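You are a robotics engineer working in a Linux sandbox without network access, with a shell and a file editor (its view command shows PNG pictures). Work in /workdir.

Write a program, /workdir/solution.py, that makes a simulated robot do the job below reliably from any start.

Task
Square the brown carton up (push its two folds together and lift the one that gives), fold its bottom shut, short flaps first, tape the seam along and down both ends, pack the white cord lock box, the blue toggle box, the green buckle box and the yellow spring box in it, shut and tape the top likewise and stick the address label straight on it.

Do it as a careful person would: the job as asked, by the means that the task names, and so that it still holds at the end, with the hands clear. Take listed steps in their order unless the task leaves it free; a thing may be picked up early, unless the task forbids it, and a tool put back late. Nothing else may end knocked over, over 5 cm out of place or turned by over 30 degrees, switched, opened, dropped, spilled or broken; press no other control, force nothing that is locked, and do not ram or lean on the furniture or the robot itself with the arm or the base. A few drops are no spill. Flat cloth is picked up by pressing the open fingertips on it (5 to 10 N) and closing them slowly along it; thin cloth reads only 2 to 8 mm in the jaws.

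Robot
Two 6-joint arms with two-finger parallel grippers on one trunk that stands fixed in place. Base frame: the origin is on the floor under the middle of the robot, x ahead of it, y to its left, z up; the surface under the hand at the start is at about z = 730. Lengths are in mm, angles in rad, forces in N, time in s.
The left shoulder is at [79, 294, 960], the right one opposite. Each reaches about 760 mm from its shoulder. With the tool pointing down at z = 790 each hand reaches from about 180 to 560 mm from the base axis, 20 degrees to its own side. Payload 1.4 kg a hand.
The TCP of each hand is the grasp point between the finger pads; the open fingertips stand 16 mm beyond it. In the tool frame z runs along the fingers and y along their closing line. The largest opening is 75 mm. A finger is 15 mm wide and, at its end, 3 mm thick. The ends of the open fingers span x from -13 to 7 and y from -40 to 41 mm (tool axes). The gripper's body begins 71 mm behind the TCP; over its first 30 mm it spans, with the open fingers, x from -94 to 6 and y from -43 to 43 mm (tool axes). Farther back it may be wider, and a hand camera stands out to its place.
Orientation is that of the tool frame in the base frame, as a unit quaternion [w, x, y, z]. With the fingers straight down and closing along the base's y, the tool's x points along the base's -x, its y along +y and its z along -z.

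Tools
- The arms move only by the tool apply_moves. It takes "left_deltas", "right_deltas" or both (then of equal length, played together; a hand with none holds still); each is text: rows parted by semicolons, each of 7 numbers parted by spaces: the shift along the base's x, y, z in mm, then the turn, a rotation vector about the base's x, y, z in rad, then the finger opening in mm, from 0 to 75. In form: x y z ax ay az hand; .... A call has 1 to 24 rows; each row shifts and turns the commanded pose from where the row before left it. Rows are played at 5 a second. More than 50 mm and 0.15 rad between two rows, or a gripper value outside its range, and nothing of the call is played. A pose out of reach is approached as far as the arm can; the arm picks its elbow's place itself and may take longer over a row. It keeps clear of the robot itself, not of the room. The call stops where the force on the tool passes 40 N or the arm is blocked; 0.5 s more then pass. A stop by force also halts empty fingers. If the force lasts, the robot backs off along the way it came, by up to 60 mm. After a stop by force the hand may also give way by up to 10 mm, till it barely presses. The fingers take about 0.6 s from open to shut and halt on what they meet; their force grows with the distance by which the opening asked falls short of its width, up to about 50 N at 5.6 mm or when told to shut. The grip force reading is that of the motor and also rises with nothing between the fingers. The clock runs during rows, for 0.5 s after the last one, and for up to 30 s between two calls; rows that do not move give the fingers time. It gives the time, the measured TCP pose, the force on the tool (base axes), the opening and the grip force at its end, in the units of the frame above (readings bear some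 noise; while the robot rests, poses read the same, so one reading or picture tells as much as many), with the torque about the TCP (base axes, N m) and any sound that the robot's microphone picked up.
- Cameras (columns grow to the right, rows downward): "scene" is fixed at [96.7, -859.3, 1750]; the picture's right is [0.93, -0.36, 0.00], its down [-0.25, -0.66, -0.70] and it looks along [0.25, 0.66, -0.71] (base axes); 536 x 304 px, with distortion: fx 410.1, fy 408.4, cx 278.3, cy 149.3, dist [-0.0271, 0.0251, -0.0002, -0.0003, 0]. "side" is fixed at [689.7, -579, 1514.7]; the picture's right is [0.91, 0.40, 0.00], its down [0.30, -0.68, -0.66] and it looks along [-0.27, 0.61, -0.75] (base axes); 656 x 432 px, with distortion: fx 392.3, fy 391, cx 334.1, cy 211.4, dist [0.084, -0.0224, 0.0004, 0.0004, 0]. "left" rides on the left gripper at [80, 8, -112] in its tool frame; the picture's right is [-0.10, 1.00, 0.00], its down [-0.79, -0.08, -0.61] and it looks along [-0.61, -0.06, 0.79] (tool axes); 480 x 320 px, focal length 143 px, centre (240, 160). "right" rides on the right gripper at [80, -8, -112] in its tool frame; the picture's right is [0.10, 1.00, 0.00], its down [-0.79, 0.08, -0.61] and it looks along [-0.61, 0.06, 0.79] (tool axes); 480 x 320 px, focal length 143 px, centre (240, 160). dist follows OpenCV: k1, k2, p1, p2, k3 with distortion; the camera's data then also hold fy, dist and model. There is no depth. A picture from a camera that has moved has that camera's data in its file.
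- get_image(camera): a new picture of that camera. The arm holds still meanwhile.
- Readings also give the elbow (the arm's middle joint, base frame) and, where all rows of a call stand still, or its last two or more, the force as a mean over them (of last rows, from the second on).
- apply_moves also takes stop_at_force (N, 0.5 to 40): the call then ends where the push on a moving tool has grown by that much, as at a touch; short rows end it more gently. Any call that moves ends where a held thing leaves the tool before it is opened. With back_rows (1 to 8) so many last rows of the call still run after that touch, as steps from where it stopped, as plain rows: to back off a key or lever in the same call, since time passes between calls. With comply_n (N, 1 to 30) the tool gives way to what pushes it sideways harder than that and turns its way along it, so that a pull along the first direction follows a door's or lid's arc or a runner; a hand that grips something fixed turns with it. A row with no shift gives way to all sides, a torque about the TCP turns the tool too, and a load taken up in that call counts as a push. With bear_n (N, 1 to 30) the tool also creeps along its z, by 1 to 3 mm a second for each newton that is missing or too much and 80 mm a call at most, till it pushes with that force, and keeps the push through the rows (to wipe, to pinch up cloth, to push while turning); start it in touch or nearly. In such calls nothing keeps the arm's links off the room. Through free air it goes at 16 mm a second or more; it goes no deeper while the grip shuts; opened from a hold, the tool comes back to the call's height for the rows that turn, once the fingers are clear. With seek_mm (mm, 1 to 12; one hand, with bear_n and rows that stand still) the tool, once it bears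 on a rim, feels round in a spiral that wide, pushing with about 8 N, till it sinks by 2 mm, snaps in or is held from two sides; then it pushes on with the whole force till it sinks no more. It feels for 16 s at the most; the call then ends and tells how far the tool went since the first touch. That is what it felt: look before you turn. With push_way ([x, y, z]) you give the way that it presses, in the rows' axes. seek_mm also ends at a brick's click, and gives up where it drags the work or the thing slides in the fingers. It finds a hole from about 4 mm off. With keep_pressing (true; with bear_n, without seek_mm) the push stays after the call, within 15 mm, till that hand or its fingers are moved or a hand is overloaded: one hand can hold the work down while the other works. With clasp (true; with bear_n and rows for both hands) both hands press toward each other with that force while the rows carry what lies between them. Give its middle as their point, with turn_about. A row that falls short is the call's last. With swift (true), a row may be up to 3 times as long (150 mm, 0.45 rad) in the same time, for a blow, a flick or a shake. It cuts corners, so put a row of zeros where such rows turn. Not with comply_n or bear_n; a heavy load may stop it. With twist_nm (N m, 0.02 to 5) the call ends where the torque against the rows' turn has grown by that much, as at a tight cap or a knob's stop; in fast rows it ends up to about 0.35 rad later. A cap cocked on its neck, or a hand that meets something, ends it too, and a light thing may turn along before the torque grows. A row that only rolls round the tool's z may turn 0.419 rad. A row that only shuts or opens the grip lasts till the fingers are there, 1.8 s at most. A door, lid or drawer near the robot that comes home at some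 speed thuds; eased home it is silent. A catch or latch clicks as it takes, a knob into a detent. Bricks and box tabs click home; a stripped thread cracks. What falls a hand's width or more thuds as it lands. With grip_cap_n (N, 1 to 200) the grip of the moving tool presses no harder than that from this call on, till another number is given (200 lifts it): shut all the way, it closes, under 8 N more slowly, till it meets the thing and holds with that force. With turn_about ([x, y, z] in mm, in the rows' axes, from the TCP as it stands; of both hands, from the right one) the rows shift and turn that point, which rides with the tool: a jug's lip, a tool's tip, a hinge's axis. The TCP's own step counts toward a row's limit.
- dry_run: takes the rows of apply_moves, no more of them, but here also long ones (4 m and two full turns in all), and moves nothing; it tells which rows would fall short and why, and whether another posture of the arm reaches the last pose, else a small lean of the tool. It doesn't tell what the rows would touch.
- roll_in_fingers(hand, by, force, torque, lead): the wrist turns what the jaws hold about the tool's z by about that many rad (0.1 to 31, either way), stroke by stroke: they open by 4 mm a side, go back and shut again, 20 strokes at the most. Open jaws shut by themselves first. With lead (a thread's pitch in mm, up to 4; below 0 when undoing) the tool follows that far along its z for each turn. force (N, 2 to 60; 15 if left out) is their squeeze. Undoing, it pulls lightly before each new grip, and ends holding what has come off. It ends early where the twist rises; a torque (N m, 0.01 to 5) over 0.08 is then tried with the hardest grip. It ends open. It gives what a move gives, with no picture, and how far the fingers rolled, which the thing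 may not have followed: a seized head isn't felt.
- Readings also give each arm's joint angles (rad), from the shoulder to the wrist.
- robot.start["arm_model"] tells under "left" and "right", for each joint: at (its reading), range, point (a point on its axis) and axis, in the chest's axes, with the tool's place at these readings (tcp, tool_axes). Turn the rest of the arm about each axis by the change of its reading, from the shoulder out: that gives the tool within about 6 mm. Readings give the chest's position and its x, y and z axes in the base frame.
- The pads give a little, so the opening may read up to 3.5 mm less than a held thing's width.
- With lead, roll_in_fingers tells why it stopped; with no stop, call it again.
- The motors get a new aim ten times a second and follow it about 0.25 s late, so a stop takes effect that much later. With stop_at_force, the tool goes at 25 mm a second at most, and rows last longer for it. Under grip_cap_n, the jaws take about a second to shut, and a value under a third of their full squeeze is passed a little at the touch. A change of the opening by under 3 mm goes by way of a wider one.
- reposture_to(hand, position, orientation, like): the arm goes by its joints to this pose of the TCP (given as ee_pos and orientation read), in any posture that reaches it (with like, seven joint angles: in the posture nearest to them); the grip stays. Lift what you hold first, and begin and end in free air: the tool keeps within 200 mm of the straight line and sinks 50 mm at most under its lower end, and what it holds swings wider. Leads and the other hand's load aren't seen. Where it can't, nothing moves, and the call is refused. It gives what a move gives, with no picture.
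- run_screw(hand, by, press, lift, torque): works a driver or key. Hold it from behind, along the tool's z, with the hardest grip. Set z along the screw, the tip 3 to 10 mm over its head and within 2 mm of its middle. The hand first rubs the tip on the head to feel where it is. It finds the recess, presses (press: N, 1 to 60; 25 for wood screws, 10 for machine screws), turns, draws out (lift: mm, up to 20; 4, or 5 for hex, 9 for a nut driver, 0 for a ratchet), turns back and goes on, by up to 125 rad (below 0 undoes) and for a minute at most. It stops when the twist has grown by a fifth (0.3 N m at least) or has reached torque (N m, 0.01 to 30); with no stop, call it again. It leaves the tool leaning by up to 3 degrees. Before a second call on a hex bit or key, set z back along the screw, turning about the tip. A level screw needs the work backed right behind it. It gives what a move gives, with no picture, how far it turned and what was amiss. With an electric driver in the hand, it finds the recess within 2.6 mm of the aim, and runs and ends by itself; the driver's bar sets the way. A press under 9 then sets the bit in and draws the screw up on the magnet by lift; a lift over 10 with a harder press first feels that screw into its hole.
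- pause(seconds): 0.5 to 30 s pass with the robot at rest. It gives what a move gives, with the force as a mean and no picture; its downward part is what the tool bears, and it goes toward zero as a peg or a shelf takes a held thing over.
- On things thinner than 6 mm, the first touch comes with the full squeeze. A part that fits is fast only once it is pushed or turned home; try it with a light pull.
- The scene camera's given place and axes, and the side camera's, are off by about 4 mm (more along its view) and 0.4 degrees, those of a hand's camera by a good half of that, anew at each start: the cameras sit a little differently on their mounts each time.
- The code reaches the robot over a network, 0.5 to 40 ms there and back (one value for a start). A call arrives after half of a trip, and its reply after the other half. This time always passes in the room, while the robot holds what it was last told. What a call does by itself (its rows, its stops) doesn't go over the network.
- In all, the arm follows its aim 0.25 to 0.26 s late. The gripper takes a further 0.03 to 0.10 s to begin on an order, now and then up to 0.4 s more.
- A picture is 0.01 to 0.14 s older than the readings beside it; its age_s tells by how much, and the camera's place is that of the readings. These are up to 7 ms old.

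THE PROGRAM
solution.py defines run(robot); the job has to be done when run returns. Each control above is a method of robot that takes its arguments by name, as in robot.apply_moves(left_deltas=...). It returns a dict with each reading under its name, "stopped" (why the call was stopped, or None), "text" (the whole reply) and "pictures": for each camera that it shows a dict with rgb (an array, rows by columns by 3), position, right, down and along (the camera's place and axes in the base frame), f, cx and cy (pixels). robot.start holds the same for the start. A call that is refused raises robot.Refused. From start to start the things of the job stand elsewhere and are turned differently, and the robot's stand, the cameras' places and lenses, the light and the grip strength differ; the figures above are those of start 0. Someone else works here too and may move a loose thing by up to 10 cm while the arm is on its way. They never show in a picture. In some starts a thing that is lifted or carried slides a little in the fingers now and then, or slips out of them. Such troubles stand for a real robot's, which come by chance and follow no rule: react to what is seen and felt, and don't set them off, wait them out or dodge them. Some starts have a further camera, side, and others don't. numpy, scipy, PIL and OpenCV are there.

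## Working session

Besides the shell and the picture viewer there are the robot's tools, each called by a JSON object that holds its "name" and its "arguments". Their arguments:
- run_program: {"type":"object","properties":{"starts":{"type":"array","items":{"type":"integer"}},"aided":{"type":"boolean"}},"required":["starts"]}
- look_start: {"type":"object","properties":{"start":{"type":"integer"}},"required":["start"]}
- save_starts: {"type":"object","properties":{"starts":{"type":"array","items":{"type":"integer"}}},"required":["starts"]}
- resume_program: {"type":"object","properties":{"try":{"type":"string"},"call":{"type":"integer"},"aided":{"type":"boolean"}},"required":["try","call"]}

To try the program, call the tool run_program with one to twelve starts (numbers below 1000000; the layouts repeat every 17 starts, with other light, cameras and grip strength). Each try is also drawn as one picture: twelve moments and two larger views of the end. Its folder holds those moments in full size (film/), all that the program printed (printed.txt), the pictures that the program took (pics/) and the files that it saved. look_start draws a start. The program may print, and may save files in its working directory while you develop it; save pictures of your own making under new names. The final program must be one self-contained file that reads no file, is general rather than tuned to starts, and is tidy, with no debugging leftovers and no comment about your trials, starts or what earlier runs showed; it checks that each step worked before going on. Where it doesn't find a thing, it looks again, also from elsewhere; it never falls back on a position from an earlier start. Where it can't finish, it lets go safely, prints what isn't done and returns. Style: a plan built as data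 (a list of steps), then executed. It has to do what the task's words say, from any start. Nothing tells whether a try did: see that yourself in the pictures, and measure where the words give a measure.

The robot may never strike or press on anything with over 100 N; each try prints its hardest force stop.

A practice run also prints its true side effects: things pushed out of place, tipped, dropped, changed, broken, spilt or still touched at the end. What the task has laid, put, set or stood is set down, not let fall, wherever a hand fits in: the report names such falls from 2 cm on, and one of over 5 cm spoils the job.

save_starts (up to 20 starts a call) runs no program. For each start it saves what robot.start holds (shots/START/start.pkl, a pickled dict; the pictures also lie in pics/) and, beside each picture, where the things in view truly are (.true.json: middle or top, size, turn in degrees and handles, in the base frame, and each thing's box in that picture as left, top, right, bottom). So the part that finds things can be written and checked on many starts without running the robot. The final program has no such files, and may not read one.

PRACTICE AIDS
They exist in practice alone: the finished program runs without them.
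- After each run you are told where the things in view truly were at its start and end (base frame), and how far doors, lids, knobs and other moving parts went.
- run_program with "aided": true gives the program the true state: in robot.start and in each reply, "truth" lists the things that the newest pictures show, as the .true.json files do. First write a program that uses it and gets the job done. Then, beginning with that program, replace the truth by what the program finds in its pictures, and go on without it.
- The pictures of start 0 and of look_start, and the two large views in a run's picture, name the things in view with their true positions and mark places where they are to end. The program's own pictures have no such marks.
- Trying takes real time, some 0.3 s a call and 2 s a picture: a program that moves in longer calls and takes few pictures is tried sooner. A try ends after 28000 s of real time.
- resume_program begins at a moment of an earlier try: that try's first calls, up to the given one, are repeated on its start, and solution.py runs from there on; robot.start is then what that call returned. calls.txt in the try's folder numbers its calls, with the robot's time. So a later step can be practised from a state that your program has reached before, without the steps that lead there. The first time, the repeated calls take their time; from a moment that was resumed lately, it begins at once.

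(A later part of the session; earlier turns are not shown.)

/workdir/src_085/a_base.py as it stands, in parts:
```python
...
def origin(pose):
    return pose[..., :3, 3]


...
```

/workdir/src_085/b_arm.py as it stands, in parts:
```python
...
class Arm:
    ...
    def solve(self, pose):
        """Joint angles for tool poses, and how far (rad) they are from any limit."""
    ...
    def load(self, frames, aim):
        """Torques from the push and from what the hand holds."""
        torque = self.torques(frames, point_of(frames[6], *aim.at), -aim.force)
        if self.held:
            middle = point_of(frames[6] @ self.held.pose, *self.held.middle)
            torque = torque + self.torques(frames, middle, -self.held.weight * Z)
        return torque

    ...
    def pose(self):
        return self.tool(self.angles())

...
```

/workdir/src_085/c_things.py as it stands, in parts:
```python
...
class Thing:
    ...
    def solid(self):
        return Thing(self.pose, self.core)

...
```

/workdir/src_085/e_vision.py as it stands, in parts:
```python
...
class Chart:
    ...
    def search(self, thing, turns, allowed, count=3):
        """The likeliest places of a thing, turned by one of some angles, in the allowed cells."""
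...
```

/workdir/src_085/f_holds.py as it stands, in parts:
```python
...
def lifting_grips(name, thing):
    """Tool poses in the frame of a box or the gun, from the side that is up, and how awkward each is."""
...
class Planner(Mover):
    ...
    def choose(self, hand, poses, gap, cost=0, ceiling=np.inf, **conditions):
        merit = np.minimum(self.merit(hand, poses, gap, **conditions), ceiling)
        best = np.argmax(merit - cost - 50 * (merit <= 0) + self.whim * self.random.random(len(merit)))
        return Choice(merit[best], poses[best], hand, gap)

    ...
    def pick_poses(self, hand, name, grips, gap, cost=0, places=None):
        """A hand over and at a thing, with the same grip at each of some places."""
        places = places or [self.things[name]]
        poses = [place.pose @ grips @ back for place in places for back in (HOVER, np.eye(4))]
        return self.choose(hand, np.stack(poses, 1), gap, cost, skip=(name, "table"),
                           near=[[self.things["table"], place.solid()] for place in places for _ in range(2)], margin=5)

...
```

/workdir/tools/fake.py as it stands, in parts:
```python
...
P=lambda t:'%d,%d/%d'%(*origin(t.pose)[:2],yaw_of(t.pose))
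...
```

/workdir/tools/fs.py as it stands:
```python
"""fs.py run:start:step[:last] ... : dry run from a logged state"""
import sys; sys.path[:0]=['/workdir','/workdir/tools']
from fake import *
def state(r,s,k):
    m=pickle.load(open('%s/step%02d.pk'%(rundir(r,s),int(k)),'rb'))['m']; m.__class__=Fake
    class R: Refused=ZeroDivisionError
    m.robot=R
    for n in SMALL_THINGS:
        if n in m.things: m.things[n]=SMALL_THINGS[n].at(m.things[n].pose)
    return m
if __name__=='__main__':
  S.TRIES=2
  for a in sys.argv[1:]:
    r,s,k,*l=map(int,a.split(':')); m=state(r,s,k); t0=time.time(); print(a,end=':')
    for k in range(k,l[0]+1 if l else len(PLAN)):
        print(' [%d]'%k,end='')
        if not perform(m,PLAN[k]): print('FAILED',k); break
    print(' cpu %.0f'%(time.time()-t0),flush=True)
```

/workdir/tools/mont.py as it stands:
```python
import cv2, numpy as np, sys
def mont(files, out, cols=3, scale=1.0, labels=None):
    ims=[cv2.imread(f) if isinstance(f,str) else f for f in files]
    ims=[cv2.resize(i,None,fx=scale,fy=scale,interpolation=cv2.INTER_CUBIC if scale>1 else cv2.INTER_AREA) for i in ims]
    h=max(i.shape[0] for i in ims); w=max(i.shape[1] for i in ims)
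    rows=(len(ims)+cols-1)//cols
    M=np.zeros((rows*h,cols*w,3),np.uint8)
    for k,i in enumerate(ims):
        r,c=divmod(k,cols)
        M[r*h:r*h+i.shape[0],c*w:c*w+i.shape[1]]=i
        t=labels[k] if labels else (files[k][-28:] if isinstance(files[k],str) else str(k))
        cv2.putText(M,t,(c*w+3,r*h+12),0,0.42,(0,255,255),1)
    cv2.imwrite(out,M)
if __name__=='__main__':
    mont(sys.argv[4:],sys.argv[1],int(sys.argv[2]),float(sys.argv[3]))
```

```bash
cd /workdir; cut -c1-170 runs/085_start36/log.txt | head -64; grep -h "opening\|drag\|TROUBLE" runs/085_start37/log.txt | head -26 | cut -c1-120
```

```text
== 0 find the things #0 0s real 0 cpu 0
== 1 open the flat carton #42 82s real 154 cpu 23
#42 82s see carton 68/0 d1.4 ls 381,240/144 sk-88 [0. 0. 0. 0.] lies err [-2.  3. -0.] -0.0 sk-88 fl[ 0. nan nan  0.]
#42 drag carton 480,90/125 [30, 30]
#49 109s confirm carton 136/30 d0.8 lrs 382,239/143 sk-88 [0. 0. 0. 0.] lies err [-2.  2. -0.] -0.7 sk-88 fl[ 0.  0. -0. nan]
#58 125s see carton 123/10 d0.7 lrs 477,108/126 sk-88 [0. 0. 0. 0.] lies err [ 0.  2. -0.] 0.4 sk-88 fl[ 0. nan nan  0.]
#65 138s confirm carton 115/1 d1.0 lrs 475,107/126 sk-88 [0. 0. 0. 0.] lies err [-2.  1. -0.] 0.1 sk-88 fl[ 0. nan -0. nan]
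#70 146s opening L[-0.  0. -3.][-3.  4.  6.] R[3. 4. 2.][ 6. -6.  0.]
#71 148s opening L[-0. -0. -2.][-4.  6.  6.] R[0. 5. 2.][ 6. -5. -1.]
#72 149s opening L[-1.  0. -3.][-8. 11.  4.] R[1. 4. 2.][ 6. -7. -1.]
#73 150s opening L[-3. -6. -3.][-8.  9.  1.] R[2. 1. 0.][ 6. -9.  0.]
#74 152s opening L[ -5. -13.  -2.][-8. 10. -1.] R[ 6. -2.  0.][  7. -10.  -0.]
#75 153s opening L[ -4. -14.  -1.][-8. 10. -1.] R[ 9. -1.  3.][  6. -10.   0.]
#76 155s opening L[ -6. -13.  -2.][-7.  6.  0.] R[10.  2.  7.][ 7. -9.  0.]
#77 156s opening L[ -5. -13.  -2.][-4.  4.  4.] R[20.  8. 22.][ 8. -8.  2.]
#78 158s opening L[ -5. -12.  -2.][-3.  2.  4.] R[26. -1. 25.][ 5. -6.  2.]
#79 160s opening L[ -5. -10.  -2.][-2.  0.  5.] R[ 36. -10.  36.][ 6. -7.  3.]
#88 177s see carton 136/0 d1.0 lrs 472,106/129 sk-88 [0. 0. 0. 0.] lies err [ 1.  2. -0.] 0.3 sk-88 fl[ 0. nan  0.  0.]
#88 TROUBLE open the flat carton: not yet as it should be
#98 192s see carton 232/10 d0.8 lrs 471,106/129 sk-88 [0. 0. 0. 0.] lies err [-1.  1. -0.] 0.1 sk-88 fl[ 0.  0. nan  0.]
#98 drag carton 480,90/125 [30, 30]
#105 212s confirm carton 143/0 d0.6 lrs 469,105/128 sk-88 [0. 0. 0. 0.] lies err [-2.  1. -0.] -0.1 sk-88 fl[ 0. nan  0. nan]
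#113 222s see carton 140/1 d0.7 lrs 481,89/124 sk-88 [0. 0. 0. 0.] lies err [-2.  1. -0.] -0.2 sk-88 fl[ 0. nan  0. nan]
#119 230s confirm carton 136/0 d0.9 lrs 483,89/125 sk-88 [0. 0. 0. 0.] lies err [-1.  1. -0.] 0.2 sk-88 fl[ 0. nan  0. nan]
#124 238s opening L[-0. -1. -2.][-3.  3.  5.] R[4. 4. 2.][ 5. -6.  1.]
#125 240s opening L[-1. -1. -2.][-5.  6.  7.] R[ 0.  3. -0.][ 6. -8. -0.]
#126 241s opening L[-1. -1. -3.][-8. 10.  5.] R[2. 4. 1.][ 6. -9. -1.]
#127 242s opening L[-2. -5. -2.][-7. 10.  2.] R[ 3.  2. -0.][  7. -10.  -1.]
#128 244s opening L[ -3. -13.  -1.][-8. 10. -1.] R[ 7. -2.  4.][  6. -10.   1.]
#129 245s opening L[ -3. -14.  -1.][-8. 10. -2.] R[ 8. -2.  3.][  7. -10.  -1.]
#130 246s opening L[ -6. -14.  -2.][-8.  9.  2.] R[12.  2. 10.][  6. -10.   0.]
#131 248s opening L[ -6. -13.  -2.][-6.  4.  7.] R[21. 10. 25.][ 8. -7.  2.]
#132 250s opening L[ -6. -11.  -2.][-3.  2.  6.] R[25. -1. 25.][ 6. -6.  2.]
#133 252s opening L[ -6. -11.  -2.][-2.  1.  4.] R[ 37. -11.  35.][ 6. -7.  3.]
#142 269s see carton 137/0 d0.9 lrs 480,84/128 sk-88 [0. 0. 0. 0.] lies err [ 0.  2. -0.] 0.2 sk-88 fl[ 0.  0.  0. nan]
#142 TROUBLE open the flat carton: not yet as it should be
#152 284s see carton 195/13 d1.0 lrs 478,84/128 sk-88 [0. 0. 0. 0.] lies err [-2.  2.  0.] 0.2 sk-88 fl[ 0. nan nan  0.]
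#159 305s confirm carton 114/4 d1.0 lrs 479,84/128 sk-88 [0. 0. 0. 0.] lies err [-1.  1. -0.] 0.2 sk-88 fl[ 0. nan  0. nan]
#164 314s opening L[ 1.  1. -2.][-4.  5.  8.] R[-0.  5.  2.][ 6. -4. -1.]
#165 315s opening L[ 1.  1. -2.][-6.  8.  8.] R[-2.  4. -2.][ 5. -8. -1.]
#166 316s opening L[-0.  1. -2.][-8. 10.  6.] R[-1.  5. -0.][ 6. -8. -2.]
#167 318s opening L[-1. -6. -2.][-8.  9.  1.] R[ 1.  0. -1.][ 7. -9. -0.]
#168 319s opening L[  4. -13.   3.][-8.  9.  0.] R[ 6. -5.  1.][  7. -10.  -1.]
#169 320s opening L[  5. -14.   4.][-7.  9. -1.] R[ 9. -6.  3.][  8. -10.  -0.]
#170 322s opening L[ -0. -10.  -1.][-7.  8. -1.] R[8. 1. 8.][ 7. -7.  1.]
#171 324s opening L[-2. -8. -2.][-4.  3.  4.] R[16.  8. 19.][ 7. -8.  2.]
#172 326s opening L[-2. -7. -2.][-1.  1.  4.] R[24.  1. 24.][ 4. -7.  2.]
#173 327s opening L[-2. -7. -2.][-0.  2.  5.] R[ 36. -10.  34.][ 6. -6.  2.]
#182 344s see carton 131/6 d1.0 lrs 478,83/130 sk-88 [0. 0. 0. 0.] lies err [ 1.  2. -0.] 0.5 sk-88 fl[-0.  0.  0. nan]
#182 TROUBLE open the flat carton: not yet as it should be
#191 358s see carton 219/7 d0.9 lrs 476,83/130 sk-88 [0. 0. 0. 0.] lies err [-1.  2.  0.] 0.4 sk-88 fl[-0. nan nan  0.]
#191 drag carton 480,90/110 [30, 30]
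#198 378s confirm carton 112/0 d0.7 lrs 476,81/130 sk-88 [0. 0. 0. 0.] lies err [-2.  1. -0.] 0.1 sk-88 fl[-0.  0.  0. nan]
#206 388s see carton 104/10 d0.7 lrs 488,87/109 sk-88 [0. 0. 0. 0.] lies err [-1.  4. -0.] 0.4 sk-88 fl[-0.  0.  0. nan]
#212 396s confirm carton 142/0 d0.9 lrs 489,84/109 sk-88 [0. 0. 0. 0.] lies err [ 0.  0. -0.] 0.3 sk-88 fl[-0. nan  0. nan]
#217 404s opening L[ 1. -1. -2.][-1.  4.  5.] R[4. 1. 4.][ 2. -7.  1.]
#218 406s opening L[ 1.  0. -2.][-3.  9.  8.] R[ 3.  2. -0.][  4. -10.  -1.]
  !! 219 stopped in row 4 (right hand): the arm was blocked; the commanded pose is now the measured one
  !! 219 stop left trail 42mm 10deg F[-2.  3.  5.] push [  4. -12.  -6.]
  !! 219 stop right trail 97mm 19deg F[ 0. -1.  0.] push [-4. 12.  0.]
#219 TROUBLE open the flat carton: the arm stopped (stopped in row 4 (right hand): the arm was blocked; the commanded pose is now the measured one)
#230 422s see carton 217/3 d1.0 lrs 488,93/110 sk-88 [0. 0. 0. 0.] lies err [-2.  2.  0.] 0.4 sk-88 fl[-0. nan nan  0.]
#236 451s confirm carton 131/0 d0.9 lrs 488,93/110 sk-88 [0. 0. 0. 0.] lies err [-1.  1. -0.] 0.2 sk-88 fl[-0. nan  0. nan]
#242 460s opening L[-3. -2. -2.][-1.  5.  5.] R[4. 2. 3.][ 0. -8.  0.]
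#43 drag carton 420,-135/90 [30, 30]
#71 136s opening L[-2.  0. -0.][-1.  8.  8.] R[-2. -5. -1.][-0. -8. -0.]
#72 137s opening L[-2.  0. -1.][-1. 10.  9.] R[ 3. -4. -0.][  0. -12.  -0.]
#73 138s opening L[-2.  1. -1.][-1. 14.  9.] R[ 4. -4.  2.][  0. -18.  -1.]
#74 140s opening L[-1.  1. -1.][-2. 20.  8.] R[ 7. -4.  4.][  1. -23.   1.]
#75 141s opening L[-2.  1. -1.][-2. 23.  8.] R[11. -4.  4.][  1. -28.   2.]
#76 143s opening L[-2.  1. -1.][-2. 22.  7.] R[13. -4.  4.][  2. -27.   1.]
#77 144s opening L[-2.  1. -1.][-0. 17.  8.] R[10. -5.  5.][  1. -20.   2.]
#78 146s opening L[-2. -0. -1.][-0.  9.  8.] R[ 4. -9.  7.][  1. -14.   2.]
#79 148s opening L[-3. -1. -0.][-2.  5.  7.] R[  1. -22.  11.][  0. -10.   2.]
#80 150s opening L[-2.  1. -0.][-0.  4.  9.] R[  0. -39.  16.][  1. -13.   4.]
#89 TROUBLE open the flat carton: not yet as it should be
#110 200s opening L[-1.  3. -1.][-1.  8.  8.] R[-2. -1. -1.][-0. -8. -0.]
#111 202s opening L[ 0.  4. -1.][-1. 10.  8.] R[-2. -0. -0.][  0. -11.  -0.]
#112 203s opening L[ 1.  4. -0.][-2. 16.  9.] R[ 1. -0.  3.][  1. -16.   0.]
#113 205s opening L[ 1.  5. -1.][-1. 21.  8.] R[2. 1. 4.][  1. -23.   2.]
#114 206s opening L[ 1.  5. -1.][-1. 24.  7.] R[2. 1. 6.][  0. -26.   3.]
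#115 207s opening L[ 0.  5. -2.][-2. 24.  8.] R[3. 3. 9.][  0. -25.   5.]
#116 209s opening L[ 0.  5. -2.][-1. 19.  9.] R[ 2.  6. 10.][ -0. -20.   4.]
#117 211s opening L[-1.  4. -1.][-0. 10.  9.] R[2. 7. 7.][ 1. -9.  3.]
#118 213s opening L[-1.  3. -1.][-0.  6.  8.] R[1. 5. 5.][ 0. -5.  2.]
#119 214s opening L[-1.  3. -0.][-1.  5.  8.] R[0. 1. 7.][-0. -4.  2.]
#120 216s opening L[-1.  3. -1.][1. 5. 8.] R[-0. -0.  8.][-2. -3.  3.]
```

```bash
cd /workdir; cat src/b_arm.py
```

```text
# ---------------------------------------------------------------------------
# The arms: kinematics, softness and bulk
# ---------------------------------------------------------------------------

ARM_BASE = {"left": shift(60, 300, 960), "right": shift(60, -300, 960)}
LINKS = np.array([[0, 0, 0], [20, 0, 0], [0, 0, 264], [-60, 0, 245], [0, 0, 74], [0, 0, 0]], float)
JOINT_AXES = "zyyyxz"
WRIST_TO_TCP = vec(44, 0, 166.4)
JOINT_LOW = vec(-2.52, -1.48, 0.09, -1.48, 0.09, -2.0)
JOINT_HIGH = vec(2.96, 2.0, 2.99, 1.48, 3.05, 2.0)
STIFFNESS = vec(80, 80, 80, 10, 10, 10)                 # N m / rad, of the motors
FLEX = vec(0.6, 0.55, 0.65, 5.5, 9.9, 8.0) * 1e-3       # rad / N m, not in the readings
PLAY = vec(0, 0, 0, 1.5, 1.4, 1.3) * 1e-3               # rad, taken up under load
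SWING_PLAY = 2.65e-3                                    # rad that the first joint trails
DRAG = vec(5, 10, 10, 8.5, 9, 8) * 1e-3                 # rad that friction holds back
SLACK, SLACK_PER_NEWTON = 22, 4.8                       # mm that a pushing tool may trail its command
SAG = 43                                                # and one that carries something
TIP = 16                                                # fingertips beyond the TCP
TIP_CORNERS = np.array([[x, y, TIP] for x in (-11, 5) for y in (-3, 3)], float)
SHUT_FINGERS = np.array([[x, side * np.interp(z, (-42, -15, TIP), (20, 8, 3)), z]
                         for z in range(TIP, -41, -4) for side in (-1, 1)
                         for x in (6, np.interp(z, (-40, 0, TIP), (-58, -18, -12)))])
OPEN = 75

# The bulk of an arm as balls: x, y, z, radius.
LINK_BALLS = {
    1: [[0, 0, z, 42] for z in (0, 66, 132, 198, 264)],
    2: [[-35, 0, 15, 44]] + [[-60, 0, z, 37] for z in (50, 100, 150, 200)],
    3: [[0, 0, 0, 40], [0, 0, 38, 34], [0, 0, 74, 35], [-45, 0, 74, 35], [-72, 0, 74, 35]],
}
PALM_BALLS = ([[x, y, -80, 19] for x in (-76, -44, -10) for y in (-26, 26)]
              + [[-44, 0, -105, 32], [-44, 0, -135, 32], [-78, 0, -100, 18], [-8, 0, -72, 18]]
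              + [[x, 0, -124, 9] for x in (0, 20, 40, 60)] + [[86, 0, -122, 22]])
FINGER_BALLS = ([[x, 17, -62, 17] for x in (-80, -56, -32, -7)]
                + [[x, 9, -40, 13] for x in (-52, -28, -4)]
                + [[x, 5, -20, 9] for x in (-30, -15, 0)]
                + [[x, 3, -3, 6] for x in (-15, 1)] + [[x, 1.5, 12, 4] for x in (-8, 2)])
BODY_BALLS = sum(map(len, LINK_BALLS.values())) + len(PALM_BALLS) + 2 * (len(FINGER_BALLS) - 4)

# Where the tool is to be, its opening, and the force that it is to exert at a point of its own.
Aim = collections.namedtuple("Aim", "pose gap force at", defaults=(0, np.zeros(3), vec(0, 0, TIP)))

# A commanded pose, the one to rest on if the call ends there (friction holds the arm), and the opening.
Order = collections.namedtuple("Order", "pose rest gap")


def hand_balls(gap):
    """The balls of a hand in the tool frame; the fingertips come last."""
    fingers = [[x, side * (y + gap / 2), z, r] for x, y, z, r in FINGER_BALLS for side in (-1, 1)]
    return np.array(PALM_BALLS + fingers, float)


class Arm:
    def __init__(self, hand):
        self.hand = hand
        self.signs = np.where([1, 0, 0, 0, 1, 1], SIGN[hand], 1)
        self.base = ARM_BASE[hand]          # where the arm truly stands
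        self.offset = np.zeros(6)           # true joint angles less their readings
        self.mount = None                   # the camera in the tool frame
        self.reading = None
        self.command = None                 # the pose that the robot was last told
        self.sure = False                   # whether that pose is known exactly
        self.lead = np.zeros(6)             # how far the command runs ahead, against friction
        self.aim = Aim(None, OPEN)
        self.held = None                    # a Thing whose pose is in the tool frame

    def holding(self, thing):
        twin = copy.copy(self)
        twin.held = thing
        return twin

    def frames(self, q):
        """The frames of the six links and of the tool."""
        angles = np.degrees(q - vec(0, 0, 0, 0, np.pi / 2, 0)) * self.signs
        frames = [self.base]
        for k, axis in enumerate(JOINT_AXES):
            link = turn(axis, angles[..., k])
            link[..., :3, 3] = LINKS[k]
            frames.append(frames[-1] @ link)
        return frames[1:] + [frames[-1] @ shift(*WRIST_TO_TCP)]

    def tool(self, q):
        return self.frames(q)[-1]

    def told(self, q):
        """The pose that the robot, with its own model, takes these joint angles for."""
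        q = np.clip(q, JOINT_LOW + 0.005, JOINT_HIGH - 0.005)
        return ARM_BASE[self.hand] @ inv(self.base) @ self.tool(q)

    def solve(self, pose):
        """Joint angles for tool poses, and how far (rad) they are from any limit."""
        pose = inv(self.base) @ pose
        wrist = point_of(pose, *-WRIST_TO_TCP)
        swing = azimuth(wrist)
        local = turn("z", -swing) @ pose
        pitch = (np.arctan2(local[..., 0, 2], local[..., 2, 2]) + 0.5) % (2 * np.pi) - 0.5
        out = norm(wrist[..., :2], axis=-1) - LINKS[1, 0] - LINKS[4, 2] * np.sin(pitch)
        up = wrist[..., 2] - LINKS[4, 2] * np.cos(pitch)
        span, upper, fore = np.hypot(out, up), norm(LINKS[2]), norm(LINKS[3])
        bend = np.arccos(np.clip((span ** 2 - upper ** 2 - fore ** 2) / (2 * upper * fore), -1, 1))
        shoulder = np.arctan2(out, up) - np.arctan2(fore * np.sin(bend), upper + fore * np.cos(bend))
        elbow = bend - np.arctan2(LINKS[3, 0], LINKS[3, 2])
        q = self.signs * np.stack([np.radians(swing), shoulder, elbow, pitch - shoulder - elbow,
                                   -np.arcsin(np.clip(local[..., 1, 2], -1, 1)),
                                   np.arctan2(local[..., 1, 0], local[..., 1, 1])], -1)
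        q[..., 4] += np.pi / 2
        spare = np.minimum(q - self.offset - JOINT_LOW, JOINT_HIGH - q + self.offset).min(-1)
        return q, np.minimum(spare, (upper + fore - span - 6) / 200)

    def torques(self, frames, point, force, joints=6):
        """Torques (N m) that a force at a point of the arm puts on its first joints."""
        axes = np.stack([frames[k][..., :3, "xyz".index(a)] for k, a in enumerate(JOINT_AXES)], -2)
        levers = point[..., None, :] - np.stack([origin(frame) for frame in frames[:6]], -2)
        moments = np.cross(levers, force[..., None, :])
        return (axes * moments).sum(-1) * self.signs * (np.arange(6) < joints) / 1000

    def load(self, frames, aim):
        """Torques from the push and from what the hand holds."""
        torque = self.torques(frames, point_of(frames[6], *aim.at), -aim.force)
        if self.held:
            middle = point_of(frames[6] @ self.held.pose, *self.held.middle)
            torque = torque + self.torques(frames, middle, -self.held.weight * Z)
        return torque

    def give(self, frames, load=0):
        """How far the joints give beyond their readings, under weight and load."""
        torque = (load + self.torques(frames, point_of(frames[6], -40, 0, -100), -9 * Z)
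                  + self.torques(frames, origin(frames[3]), -10 * Z, 3)
                  + self.torques(frames, origin(frames[2]), -12 * Z, 2))
        return FLEX * torque + PLAY * np.tanh(torque / 0.03)

    def angles(self):
        """The true joint angles."""
        q = self.reading + self.offset
        frames = self.frames(q)
        q[0] -= SWING_PLAY * np.clip(2 * self.lead[0] / DRAG[0], -1, 1)
        return q + self.give(frames, self.load(frames, self.aim))

    def pose(self):
        return self.tool(self.angles())

    def strength(self, aim):
        """How many times an aim's push the arm can give before the robot reports it as blocked."""
        q = self.solve(aim.pose)[0]
        frames = self.frames(q)
        trail = norm(origin(self.tool(q + self.load(frames, aim) / STIFFNESS) - frames[6]), axis=-1)
        push = norm(aim.force, axis=-1)
        return SLACK / np.maximum(trail * (push > 0) - SLACK_PER_NEWTON * push, 1)

    def settings(self, aim):
        """For an aim: what the joints will read, and what they must be told."""
        q = self.solve(aim.pose)[0]
        frames = self.frames(q)
        load = self.load(frames, aim)
        reading = q - self.offset - self.give(frames, load)
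        return reading, reading - load / STIFFNESS

    def order(self, aim):
        """What the robot is told for an aim."""
        reading, told = self.settings(aim)
        told = told + self.lead
        trail = norm(origin(self.tool(told) - self.tool(reading))) * (not aim.force.any())
        return Order(self.told(told), self.told(reading + (told - reading) * SAG / max(trail, SAG)), aim.gap)

    def balls(self, q, gap, held=None):
        """The bulk of the arm, the hand and what it holds, in this order."""
        frames = self.frames(q)
        parts = [carry_balls(frames[k], np.array(balls, float)) for k, balls in LINK_BALLS.items()]
        parts.append(carry_balls(frames[6], hand_balls(gap)))
        if held:
            parts.append(carry_balls(frames[6] @ held.pose, held.balls))
        return np.concatenate(parts, -2)
```

```bash
cd /workdir; tools/lh 85 48 80 300 'opening\|hooked' | cut -c1-150 | head -70
```

```text
#80 opening L[2 0 0][0 6 8] R[2 4 6][-1 -6 3]
#81 opening L[1 0 0][-1 5 7] R[2 -1 7][-1 -5 2]
#82 opening L[2 0 0][-1 3 8] R[1 0 9][-2 -4 1]
#90 sc 90/9 lrs 435,-73/92 sk-62 lies err [10 -1 0] 0.2 sk-62
== 2 square the carton up #90 169s
#96 cc 143/7 lrs 434,-74/92 sk-62 lies err [9 -2 0] -0.0 sk-62
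#102 hooked L[1 -2 -1][0 1 5] R[-2 0 3][-2 -3 1]
#105 left off L[-1 0 0][0 0 0] R[-1 -5 -5][-1 0 6]
#107 over L[-1 0 0][1 0 0] R[4 -21 11][-1 -5 10]
#113 sc 158/2 lrs 432,22/91 sk1 lies err [9 -1 0] 0.2 sk0
== 3 stand the carton bottom up #113 208s
#113 clasp 490,-55/85 [12, 17]
#121 cc 179/5 lrs 433,22/91 sk0 lies err [10 -1 0] -0.2 sk0
#128 sc 148/6 lrs 490,-54/82 sk-5 err [9 -1 0] -0.2 sk-6
== 4 fold the short bottom flaps #128 250s
#128 clasp 490,-10/85 [30, 30]
#135 cc 141/6 lrs 491,-55/82 sk-6 err [10 -1 0] -0.3 sk-6
#142 sc 123/4 lrs 458,-8/72 sk-8 err [10 -1 0] 0.1 sk-7
#142 clasp 490,-10/85 [30, 30]
#148 cc 138/7 lrs 458,-8/72 sk-7 err [10 -1 0] -0.1 sk-7
#155 sc 128/10 lrs 462,-11/75 sk-8 err [10 -1 0] -0.1 sk-8
#155 clasp 461,-10/85 [30, 30]
#161 cc 138/1 lrs 461,-11/75 sk-8 err [10 -1 0] 0.2 sk-8
#168 sc 121/7 lrs 434,-8/76 sk-8 err [9 -1 0] 0.0 sk-8
#168 clasp 550,-10/85 [30, 30]
#174 cc 143/4 lrs 435,-8/76 sk-8 err [10 -1 0] -0.2 sk-8
#177 TROUBLE fold the short bottom flaps: the carton does not get to its place
#187 sc 255/12 lrs 507,-15/66 sk-9 err [10 -1 0] -0.5 sk-9
#187 clasp 461,-10/85 [30, 30]
#195 cc 125/14 lrs 508,-16/67 sk-9 [-3 -1 1 0] err [10 -2 0] -0.2 sk-9
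#202 sc 96/5 lrs 427,-8/72 sk-8 err [9 -1 0] 0.2 sk-8
#202 clasp 580,-10/86 [30, 30]
#208 cc 116/7 lrs 427,-8/72 sk-8 err [10 0 0] -0.1 sk-8
#215 sc 161/6 lrs 518,-25/64 sk-9 err [10 -1 0] 0.2 sk-9
#215 clasp 490,-10/85 [30, 30]
#221 cc 114/4 lrs 518,-25/64 sk-9 [-3 -1 0 1] err [10 -2 0] -0.1 sk-9
#228 sc 102/6 lrs 445,-20/68 sk-8 err [11 0 0] -0.1 sk-8
#228 clasp 550,-10/85 [30, 30]
#234 cc 140/4 lrs 444,-21/68 sk-8 err [10 -1 0] -0.2 sk-8
#237 TROUBLE fold the short bottom flaps: the carton does not get to its place
#247 sc 227/12 lrs 515,-8/70 sk-8 err [11 0 0] -0.0 sk-8
#247 clasp 461,-10/85 [29, 30]
#255 cc 137/5 lrs 514,-9/70 sk-9 err [10 -1 0] 0.1 sk-8
#262 sc 96/4 lrs 428,-7/71 sk-8 err [9 -1 0] 0.2 sk-8
#262 clasp 550,-10/98 [30, 30]
#268 cc 116/4 lrs 430,-7/71 sk-8 err [11 -1 0] -0.2 sk-8
#275 sc 103/5 lrs 501,-30/76 sk-9 err [9 0 0] 0.1 sk-9
#282 cc 136/10 lrs 502,-31/75 sk-9 err [10 0 0] -0.3 sk-9
#284 spread L[-9 2 -3][6 0 2] R[15 -11 7][-7 0 -1]
#292 cc 36/131 lrs 505,-8/77 sk-14 [5 1 -3 8] err [22 1 0] -44.0 sk19
#292 TROUBLE fold the short bottom flaps: the carton is no longer where it was
```

```bash
cd /workdir; tools/lh 85 48 525 640 | cut -c1-170; cat tools/map.py | head -5
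```

```text
#529 cc 99/8 lrs 521,-3/54 sk3 err [10 -1 0] 0.2 sk3 fl[100 90 nan 90]
#536 sc 123/3 lrs 495,-46/128 sk3 err [10 0 0] -0.2 sk3 fl[nan 90 100 90]
== 10 tape the bottom from the other end #536 1132s
 !! 550 heard: thud
 !! 551 stopped in row 3 (right hand): the held thing left the tool
 !! 551 stop right trail 115mm 51deg F[0 1 0] push [0 0 0]
#551 TROUBLE tape the bottom from the other end: the arm stopped (stopped in row 3 (right hand): the held thing left the tool
#568 sc 92/0 ls 502,-44/130 sk2 err [11 -2 0] -0.4 sk3 fl[nan 90 100 90]
#568 drag gun 579,-326/-145 [28]
#594 drag gun 493,-274/-145 [30]
#611 drag gun 473,-307/-138 [27]
#619 TROUBLE tape the bottom from the other end: the gun has moved
#633 sc 111/4 lrs 503,-44/131 sk3 err [12 -1 0] 0.0 sk3 fl[91 90 100 90]
#633 TROUBLE tape the bottom from the other end: no place to work on the carton
"""top view of planner states: map.py layout[_step] ..."""
import sys; sys.path[:0]=['/workdir','/workdir/tools']
from fake import *
from mont import mont
COL={'white':(255,255,255),'blue':(60,90,255),'green':(0,200,0),'yellow':(240,220,0),'gun':(255,0,0),'carton':(200,140,60),'label':(255,255,255),'feeder':(90,90,90),'stand':(200,200,200),'table':(120,150,170)}
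```

View /workdir/runs/085_start48/film.png

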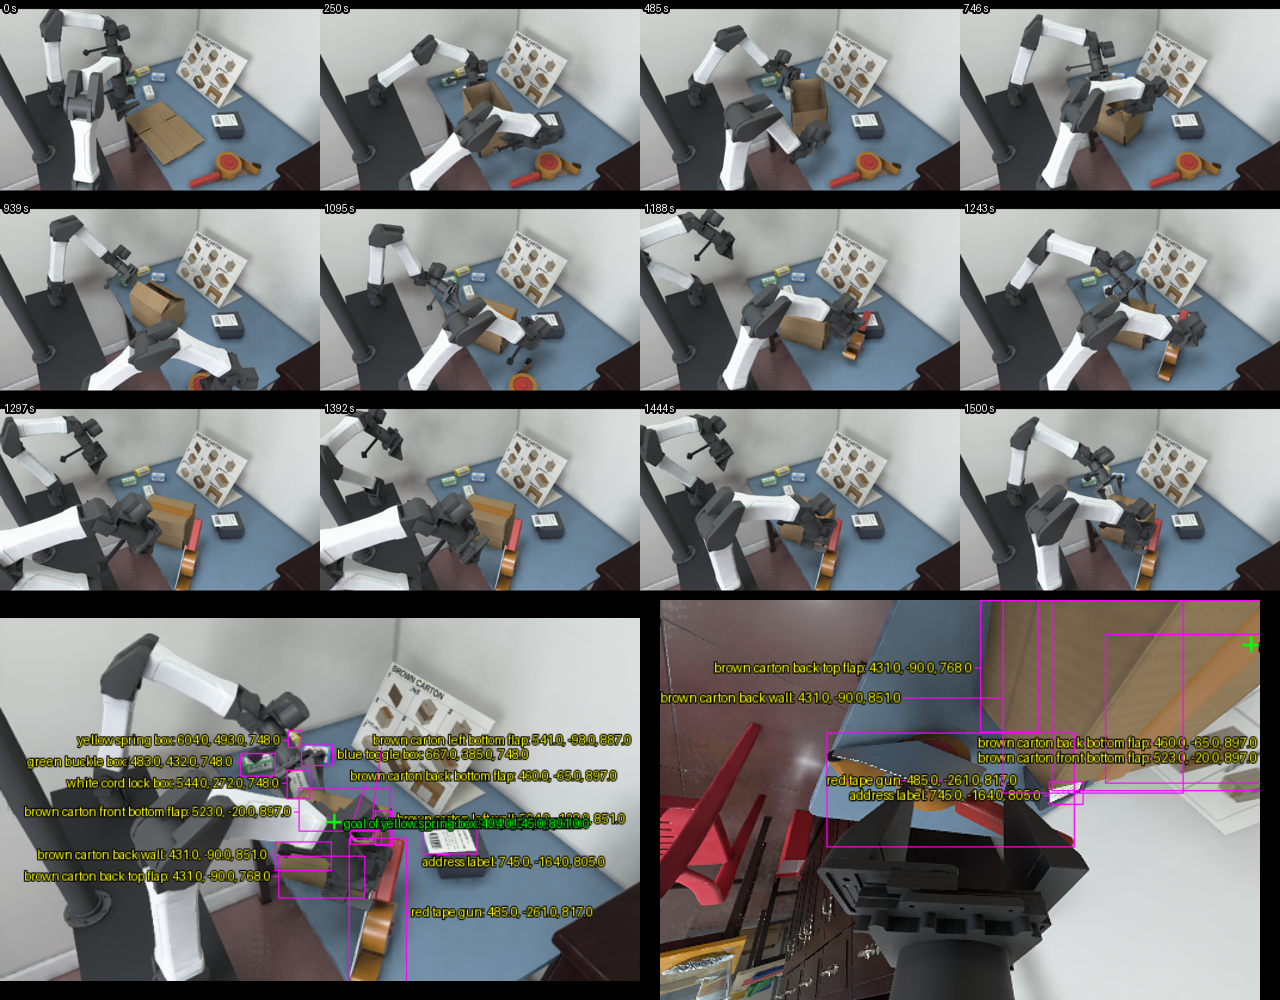

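```bash
cd /workdir; cat > tools/clasps.py <<'EOF'
import re,glob,sys
for f in sorted(sum([glob.glob('/workdir/runs/0%s_start*/log.txt'%r) for r in sys.argv[1].split(',')],[])):
    step=0; last=None; goal=None; out=[]
    for l in open(f):
        if l.startswith('=='): step=int(l.split()[1])
        m=re.search(r'(see|confirm) carton \S+ \S+ \S+ (-?\d+),(-?\d+)/(-?\d+) sk(-?\d+)',l)
        if m:
            t=re.search(r'\] (-?[\d.]+) sk(-?\d+) fl',l); cur=list(map(int,m.groups()[1:]))
            if t: cur[3]=int(t.group(2))
            if goal and m.group(1)=='see':
                e=(cur[0]-goal[0],cur[1]-goal[1],(cur[2]-goal[2]+90)%180-90)
                if gs in map(int,sys.argv[2].split(',')): out.append('[%d] sk%d>%d e%d,%d/%d'%(gs,last[3],cur[3],*e))
                goal=None
            last=cur
        m=re.search(r'clasp (-?\d+),(-?\d+)/(-?\d+)',l)
        if m: goal=list(map(int,m.groups())); gs=step
    print(f.split('/')[3][1:].replace('_start',':'),' '.join(out[:5]))
EOF
python tools/clasps.py 79,80,83,85 3,4,5,6,7,8; ls runs/085_start48/ | grep "gun" | tail -12; grep "gun" runs/085_start48/log.txt | tail -14 | cut -c1-120
```

```text
79:0 [3] sk0>3 e1,1/1 [8] sk3>3 e1,-1/0
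79:10 [3] sk0>2 e1,0/1 [4] sk2>12 e1,-1/2 [5] sk3>3 e1,0/0 [8] sk1>3 e3,2/1
79:11 [3] sk0>-3 e-2,1/-3 [8] sk0>2 e2,0/1
79:13 [3] sk0>-1 e-2,2/-2 [8] sk3>3 e5,2/1
79:14 [3] sk0>2 e0,2/0 [4] sk2>7 e2,0/2 [4] sk7>26 e-39,10/15 [4] sk26>26 e-5,1/11 [4] sk26>26 e-1,4/11
79:16 [3] sk0>-5 e0,0/-5 [8] sk0>0 e3,1/1
79:4 [3] sk0>3 e0,1/2 [8] sk2>3 e4,2/1
79:6 [3] sk0>3 e0,0/1 [8] sk2>3 e3,1/0
79:7 [3] sk0>-1 e0,-1/-2 [8] sk1>3 e1,-1/0 [8] sk3>3 e-1,-3/-1
79:8 [3] sk-1>7 e-3,5/-2
80:17 [3] sk0>0 e2,3/0 [8] sk3>3 e0,1/1
80:18 [3] sk0>-2 e1,2/-2 [7] sk2>3 e1,1/2 [8] sk3>3 e2,-1/1
80:20 [3] sk0>-1 e-4,2/0 [8] sk-1>-1 e0,1/1
80:22 [3] sk0>-4 e-1,-1/-1 [8] sk3>3 e2,0/2
80:24 [3] sk0>-6 e-2,2/-6 [8] sk1>2 e6,0/0
80:25 [3] sk0>-7 e0,1/-2 [8] sk-1>-2 e5,0/0
80:26 [3] sk0>1 e1,2/-1 [8] sk2>3 e2,2/1
80:29 [3] sk0>-4 e-1,0/-2 [8] sk2>3 e2,0/1
80:30 [3] sk0>-4 e0,3/-3 [8] sk-1>-1 e-1,-1/0
80:31 [3] sk0>-3 e-1,-1/-1 [5] sk-2>-2 e2,-1/2
83:21 [3] sk0>-1 e0,0/0 [5] sk3>2 e0,-1/0 [8] sk1>0 e0,1/1
83:23 [3] sk0>-1 e-2,0/-2 [8] sk1>1 e2,1/0
83:27 [3] sk0>0 e0,-2/-1 [4] sk0>0 e0,1/1 [5] sk1>1 e0,0/0 [8] sk3>3 e2,1/1
83:28 [3] sk0>-8 e-2,0/-3 [8] sk0>0 e1,-1/1
83:32 [3] sk0>-8 e-3,2/-5 [8] sk0>3 e4,3/1 [8] sk3>3 e1,1/1 [8] sk3>3 e1,1/1 [8] sk3>3 e2,1/-1
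83:33 [3] sk0>-4 e2,3/-2 [8] sk0>2 e-2,-1/1
83:34 [3] sk0>-7 e-1,4/-3 [8] sk0>-2 e0,4/-1
83:35 [3] sk0>-4 e2,3/-2 [8] sk2>3 e1,2/1
83:39 [3] sk0>3 e2,2/3 [8] sk2>3 e2,2/0
83:41 [3] sk0>-8 e-24,-2/-13 [8] sk-1>-2 e3,0/1
83:43 [3] sk0>-5 e0,1/-5 [8] sk2>2 e3,0/0
85:36 
85:37 [3] sk0>-2 e1,1/-2 [8] sk0>-1 e3,0/0
85:38 [3] sk0>-4 e-2,3/-2 [8] sk0>0 e2,3/2
85:42 
85:44 [3] sk0>-4 e-2,1/-3 [5] sk-2>-2 e2,0/-1 [6] sk1>0 e2,4/2 [6] sk3>1 e0,0/0 [8] sk1>0 e1,-1/1
85:45 [3] sk0>-3 e1,4/-1 [8] sk1>1 e0,1/1
85:46 [3] sk0>-4 e2,5/0 [8] sk1>2 e2,-2/0
85:47 [3] sk0>-8 e0,-2/-3 [8] sk-1>-1 e3,-1/0
85:48 [3] sk0>-6 e0,1/-3 [4] sk-6>-7 e-32,2/-13 [4] sk-7>-8 e-28,-1/-10 [4] sk-8>-8 e-27,2/-9 [4] sk-8>-9 e-43,-5/-19
85:49 [3] sk0>-9 e0,0/-3 [8] sk-1>-2 e4,0/0
85:53 
85:66 [3] sk0>-9 e5,4/-3 [7] sk3>3 e3,4/1 [7] sk3>3 e-2,1/0
v619gunc.pk
v628guns.pk
v632guns.pk
v642guns.pk
v646guns.pk
v656guns.pk
v660guns.pk
v670guns.pk
v674guns.pk
v684guns.pk
v688guns.pk
v692guns.pk
#611 drag gun 473,-307/-138 [27]
#619 1286s confirm gun 91/31 d1.9 lrs 499,-260/-138 err [14.  1. -6.] 0.0 tilt 90
#619 TROUBLE tape the bottom from the other end: the gun has moved
#628 1297s see gun 167/51 d1.4 lrs 494,-262/-139 err [ 9. -1. -5.] -0.9 tilt 90
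#632 1305s see gun 207/52 d1.3 lrrs 494,-263/-139 err [ 9. -2. -4.] -0.8 tilt 90
#642 1346s see gun 125/39 d1.7 lrs 493,-263/-138 err [ 8. -2. -3.] -0.2 tilt 90
#646 1353s see gun 160/48 d1.3 lrrs 493,-264/-139 err [ 8. -3. -1.] -0.8 tilt 90
#656 1392s see gun 162/41 d1.5 lrs 493,-263/-139 err [ 8. -2. -3.] -0.5 tilt 90
#660 1399s see gun 172/56 d1.3 lrrs 493,-264/-139 err [ 8. -3. -3.] -0.5 tilt 90
#670 1438s see gun 173/39 d1.4 lrs 494,-263/-139 err [ 9. -2. -4.] -0.7 tilt 90
#674 1444s see gun 172/52 d1.3 lrrs 494,-264/-138 err [ 9. -3. -4.] -0.3 tilt 90
#684 1484s see gun 313/70 d4.7 lrs 505,-248/-134 err [ 20.  13. -42.] 4.1 tilt 90
#688 1491s see gun 64/92 d1.3 lrrs 504,-248/-135 err [ 19.  13. -38.] 2.9 tilt 90
#692 1500s see gun 248/167 d2.7 lrrls 466,-286/-133 err [-19. -25. -54.] 5.5 tilt 90
```

```bash
cd /workdir; export OMP_NUM_THREADS=1; grep "gun" runs/085_start48/log.txt | sed -n '/#54/,/#619/p' | cut -c1-120; cat > /tmp/s3.py <<'EOF'
import sys; sys.path[:0]=['/workdir','/workdir/tools']
from fs import *
for f in sorted(glob.glob('/workdir/runs/085_start48/v5[6-9]?guns.pk')+glob.glob('/workdir/runs/085_start48/v6[0-3]?guns.pk')):
  o=pickle.load(open(f,'rb')); m=o['m']; m.__class__=Fake; g=m.things['gun']=o['sighting'].thing
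  G,c=lifting_grips('gun',g); a=m.arms['right']
  poses=np.stack([g.pose@G@HOVER,g.pose@G],1); q,sp=a.solve(poses)
  print(f[-11:],P(g),origin(g.pose).round(),g.pose[2,:3].round(2),'merit',round(m.pick_poses('right','gun',G,60).merit),'reach',(120*(sp.min(1)-.04)).max().round(), [ (n[:4],round(m.choose('right',poses,60,skip=('gun','table',n)).merit)) for n in ('carton','feeder','table')], 'near',round(m.choose('right',poses,60,skip=tuple(m.things),near=[[g.solid()]]*2,margin=5).merit))
EOF
python /tmp/s3.py
```

```text
#542 1143s confirm gun 64/11 d0.7 lrs 468,-426/73 err [ 9. -3.  0.] 0.6
#562 1178s see gun 114/30 d1.8 lrs 667,-231/-146
#567 1188s see gun 137/25 d1.5 lrrs 669,-232/-145 err [10. -4. -1.] -0.1 tilt 90
#568 drag gun 579,-326/-145 [28]
#573 1196s confirm gun 96/15 d1.4 lrs 667,-230/-145 err [ 8. -2. -0.] -0.1 tilt 90
#581 1208s see gun 23/64 d1.6 lrs 642,-250/-138 err [ 32.  13. -29.] 5.7 tilt 90
#585 1216s see gun 251/89 d4.2 lrrs 647,-260/-150 err [ 37.   3. -42.] -6.2 tilt 90
#590 1227s see gun 10/11 d6.0 lrrls 556,-95/-177 err [-54. 168. -58.] -33.2 tilt 90
#594 1234s see gun 160/116 d2.2 rrlrs 623,-266/-145 err [13. -3. -7.] -0.6 tilt 90
#594 drag gun 493,-274/-145 [30]
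#599 1243s confirm gun 158/34 d1.4 lrs 620,-265/-144 err [10. -2. -1.] 0.0 tilt 90
#607 1255s see gun 130/26 d1.3 lrs 494,-262/-138 err [ 9. -1. -1.] 0.3 tilt 90
#611 1263s see gun 146/39 d1.2 lrrs 494,-262/-138 err [ 9. -1. -1.] -0.2 tilt 90
#611 drag gun 473,-307/-138 [27]
#619 1286s confirm gun 91/31 d1.9 lrs 499,-260/-138 err [14.  1. -6.] 0.0 tilt 90
v562guns.pk 666,-230/-145 [ 667. -231.  794.] [-0.1 -1.  -0. ] merit -181 reach -81.0 [('cart', -182), ('feed', -181), ('tabl', -181)] near -181
v567guns.pk 668,-232/-145 [ 669. -232.  795.] [-0.1 -1.  -0. ] merit -181 reach -80.0 [('cart', -181), ('feed', -180), ('tabl', -181)] near -181
v581guns.pk 641,-250/-138 [ 642. -250.  788.] [ 0. -1.  0.] merit -164 reach -63.0 [('cart', -163), ('feed', -164), ('tabl', -163)] near -163
v585guns.pk 646,-259/-150 [ 647. -260.  775.] [ 0.4 -0.9  0.1] merit -194 reach -94.0 [('cart', -194), ('feed', -194), ('tabl', -194)] near -194
v590guns.pk 556,-94/-177 [556. -95. 759.] [0. 0. 1.] merit -148 reach -48.0 [('cart', -148), ('feed', -148), ('tabl', -148)] near -148
v594guns.pk 622,-266/-144 [ 623. -266.  810.] [-0.7 -0.7 -0. ] merit -188 reach -88.0 [('cart', -188), ('feed', -188), ('tabl', -188)] near -188
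v607guns.pk 493,-261/-137 [ 494. -262.  816.] [-0.8 -0.7 -0. ] merit -147 reach -47.0 [('cart', -147), ('feed', -147), ('tabl', -147)] near -147
v611guns.pk 493,-261/-138 [ 494. -262.  816.] [-0.8 -0.7 -0.1] merit -144 reach -44.0 [('cart', -144), ('feed', -144), ('tabl', -144)] near -144
v628guns.pk 493,-262/-138 [ 494. -262.  812.] [-0.7 -0.7 -0. ] merit -154 reach -54.0 [('cart', -154), ('feed', -154), ('tabl', -154)] near -154
v632guns.pk 494,-263/-138 [ 494. -263.  813.] [-0.8 -0.7 -0.1] merit -146 reach -46.0 [('cart', -146), ('feed', -146), ('tabl', -146)] near -146
```

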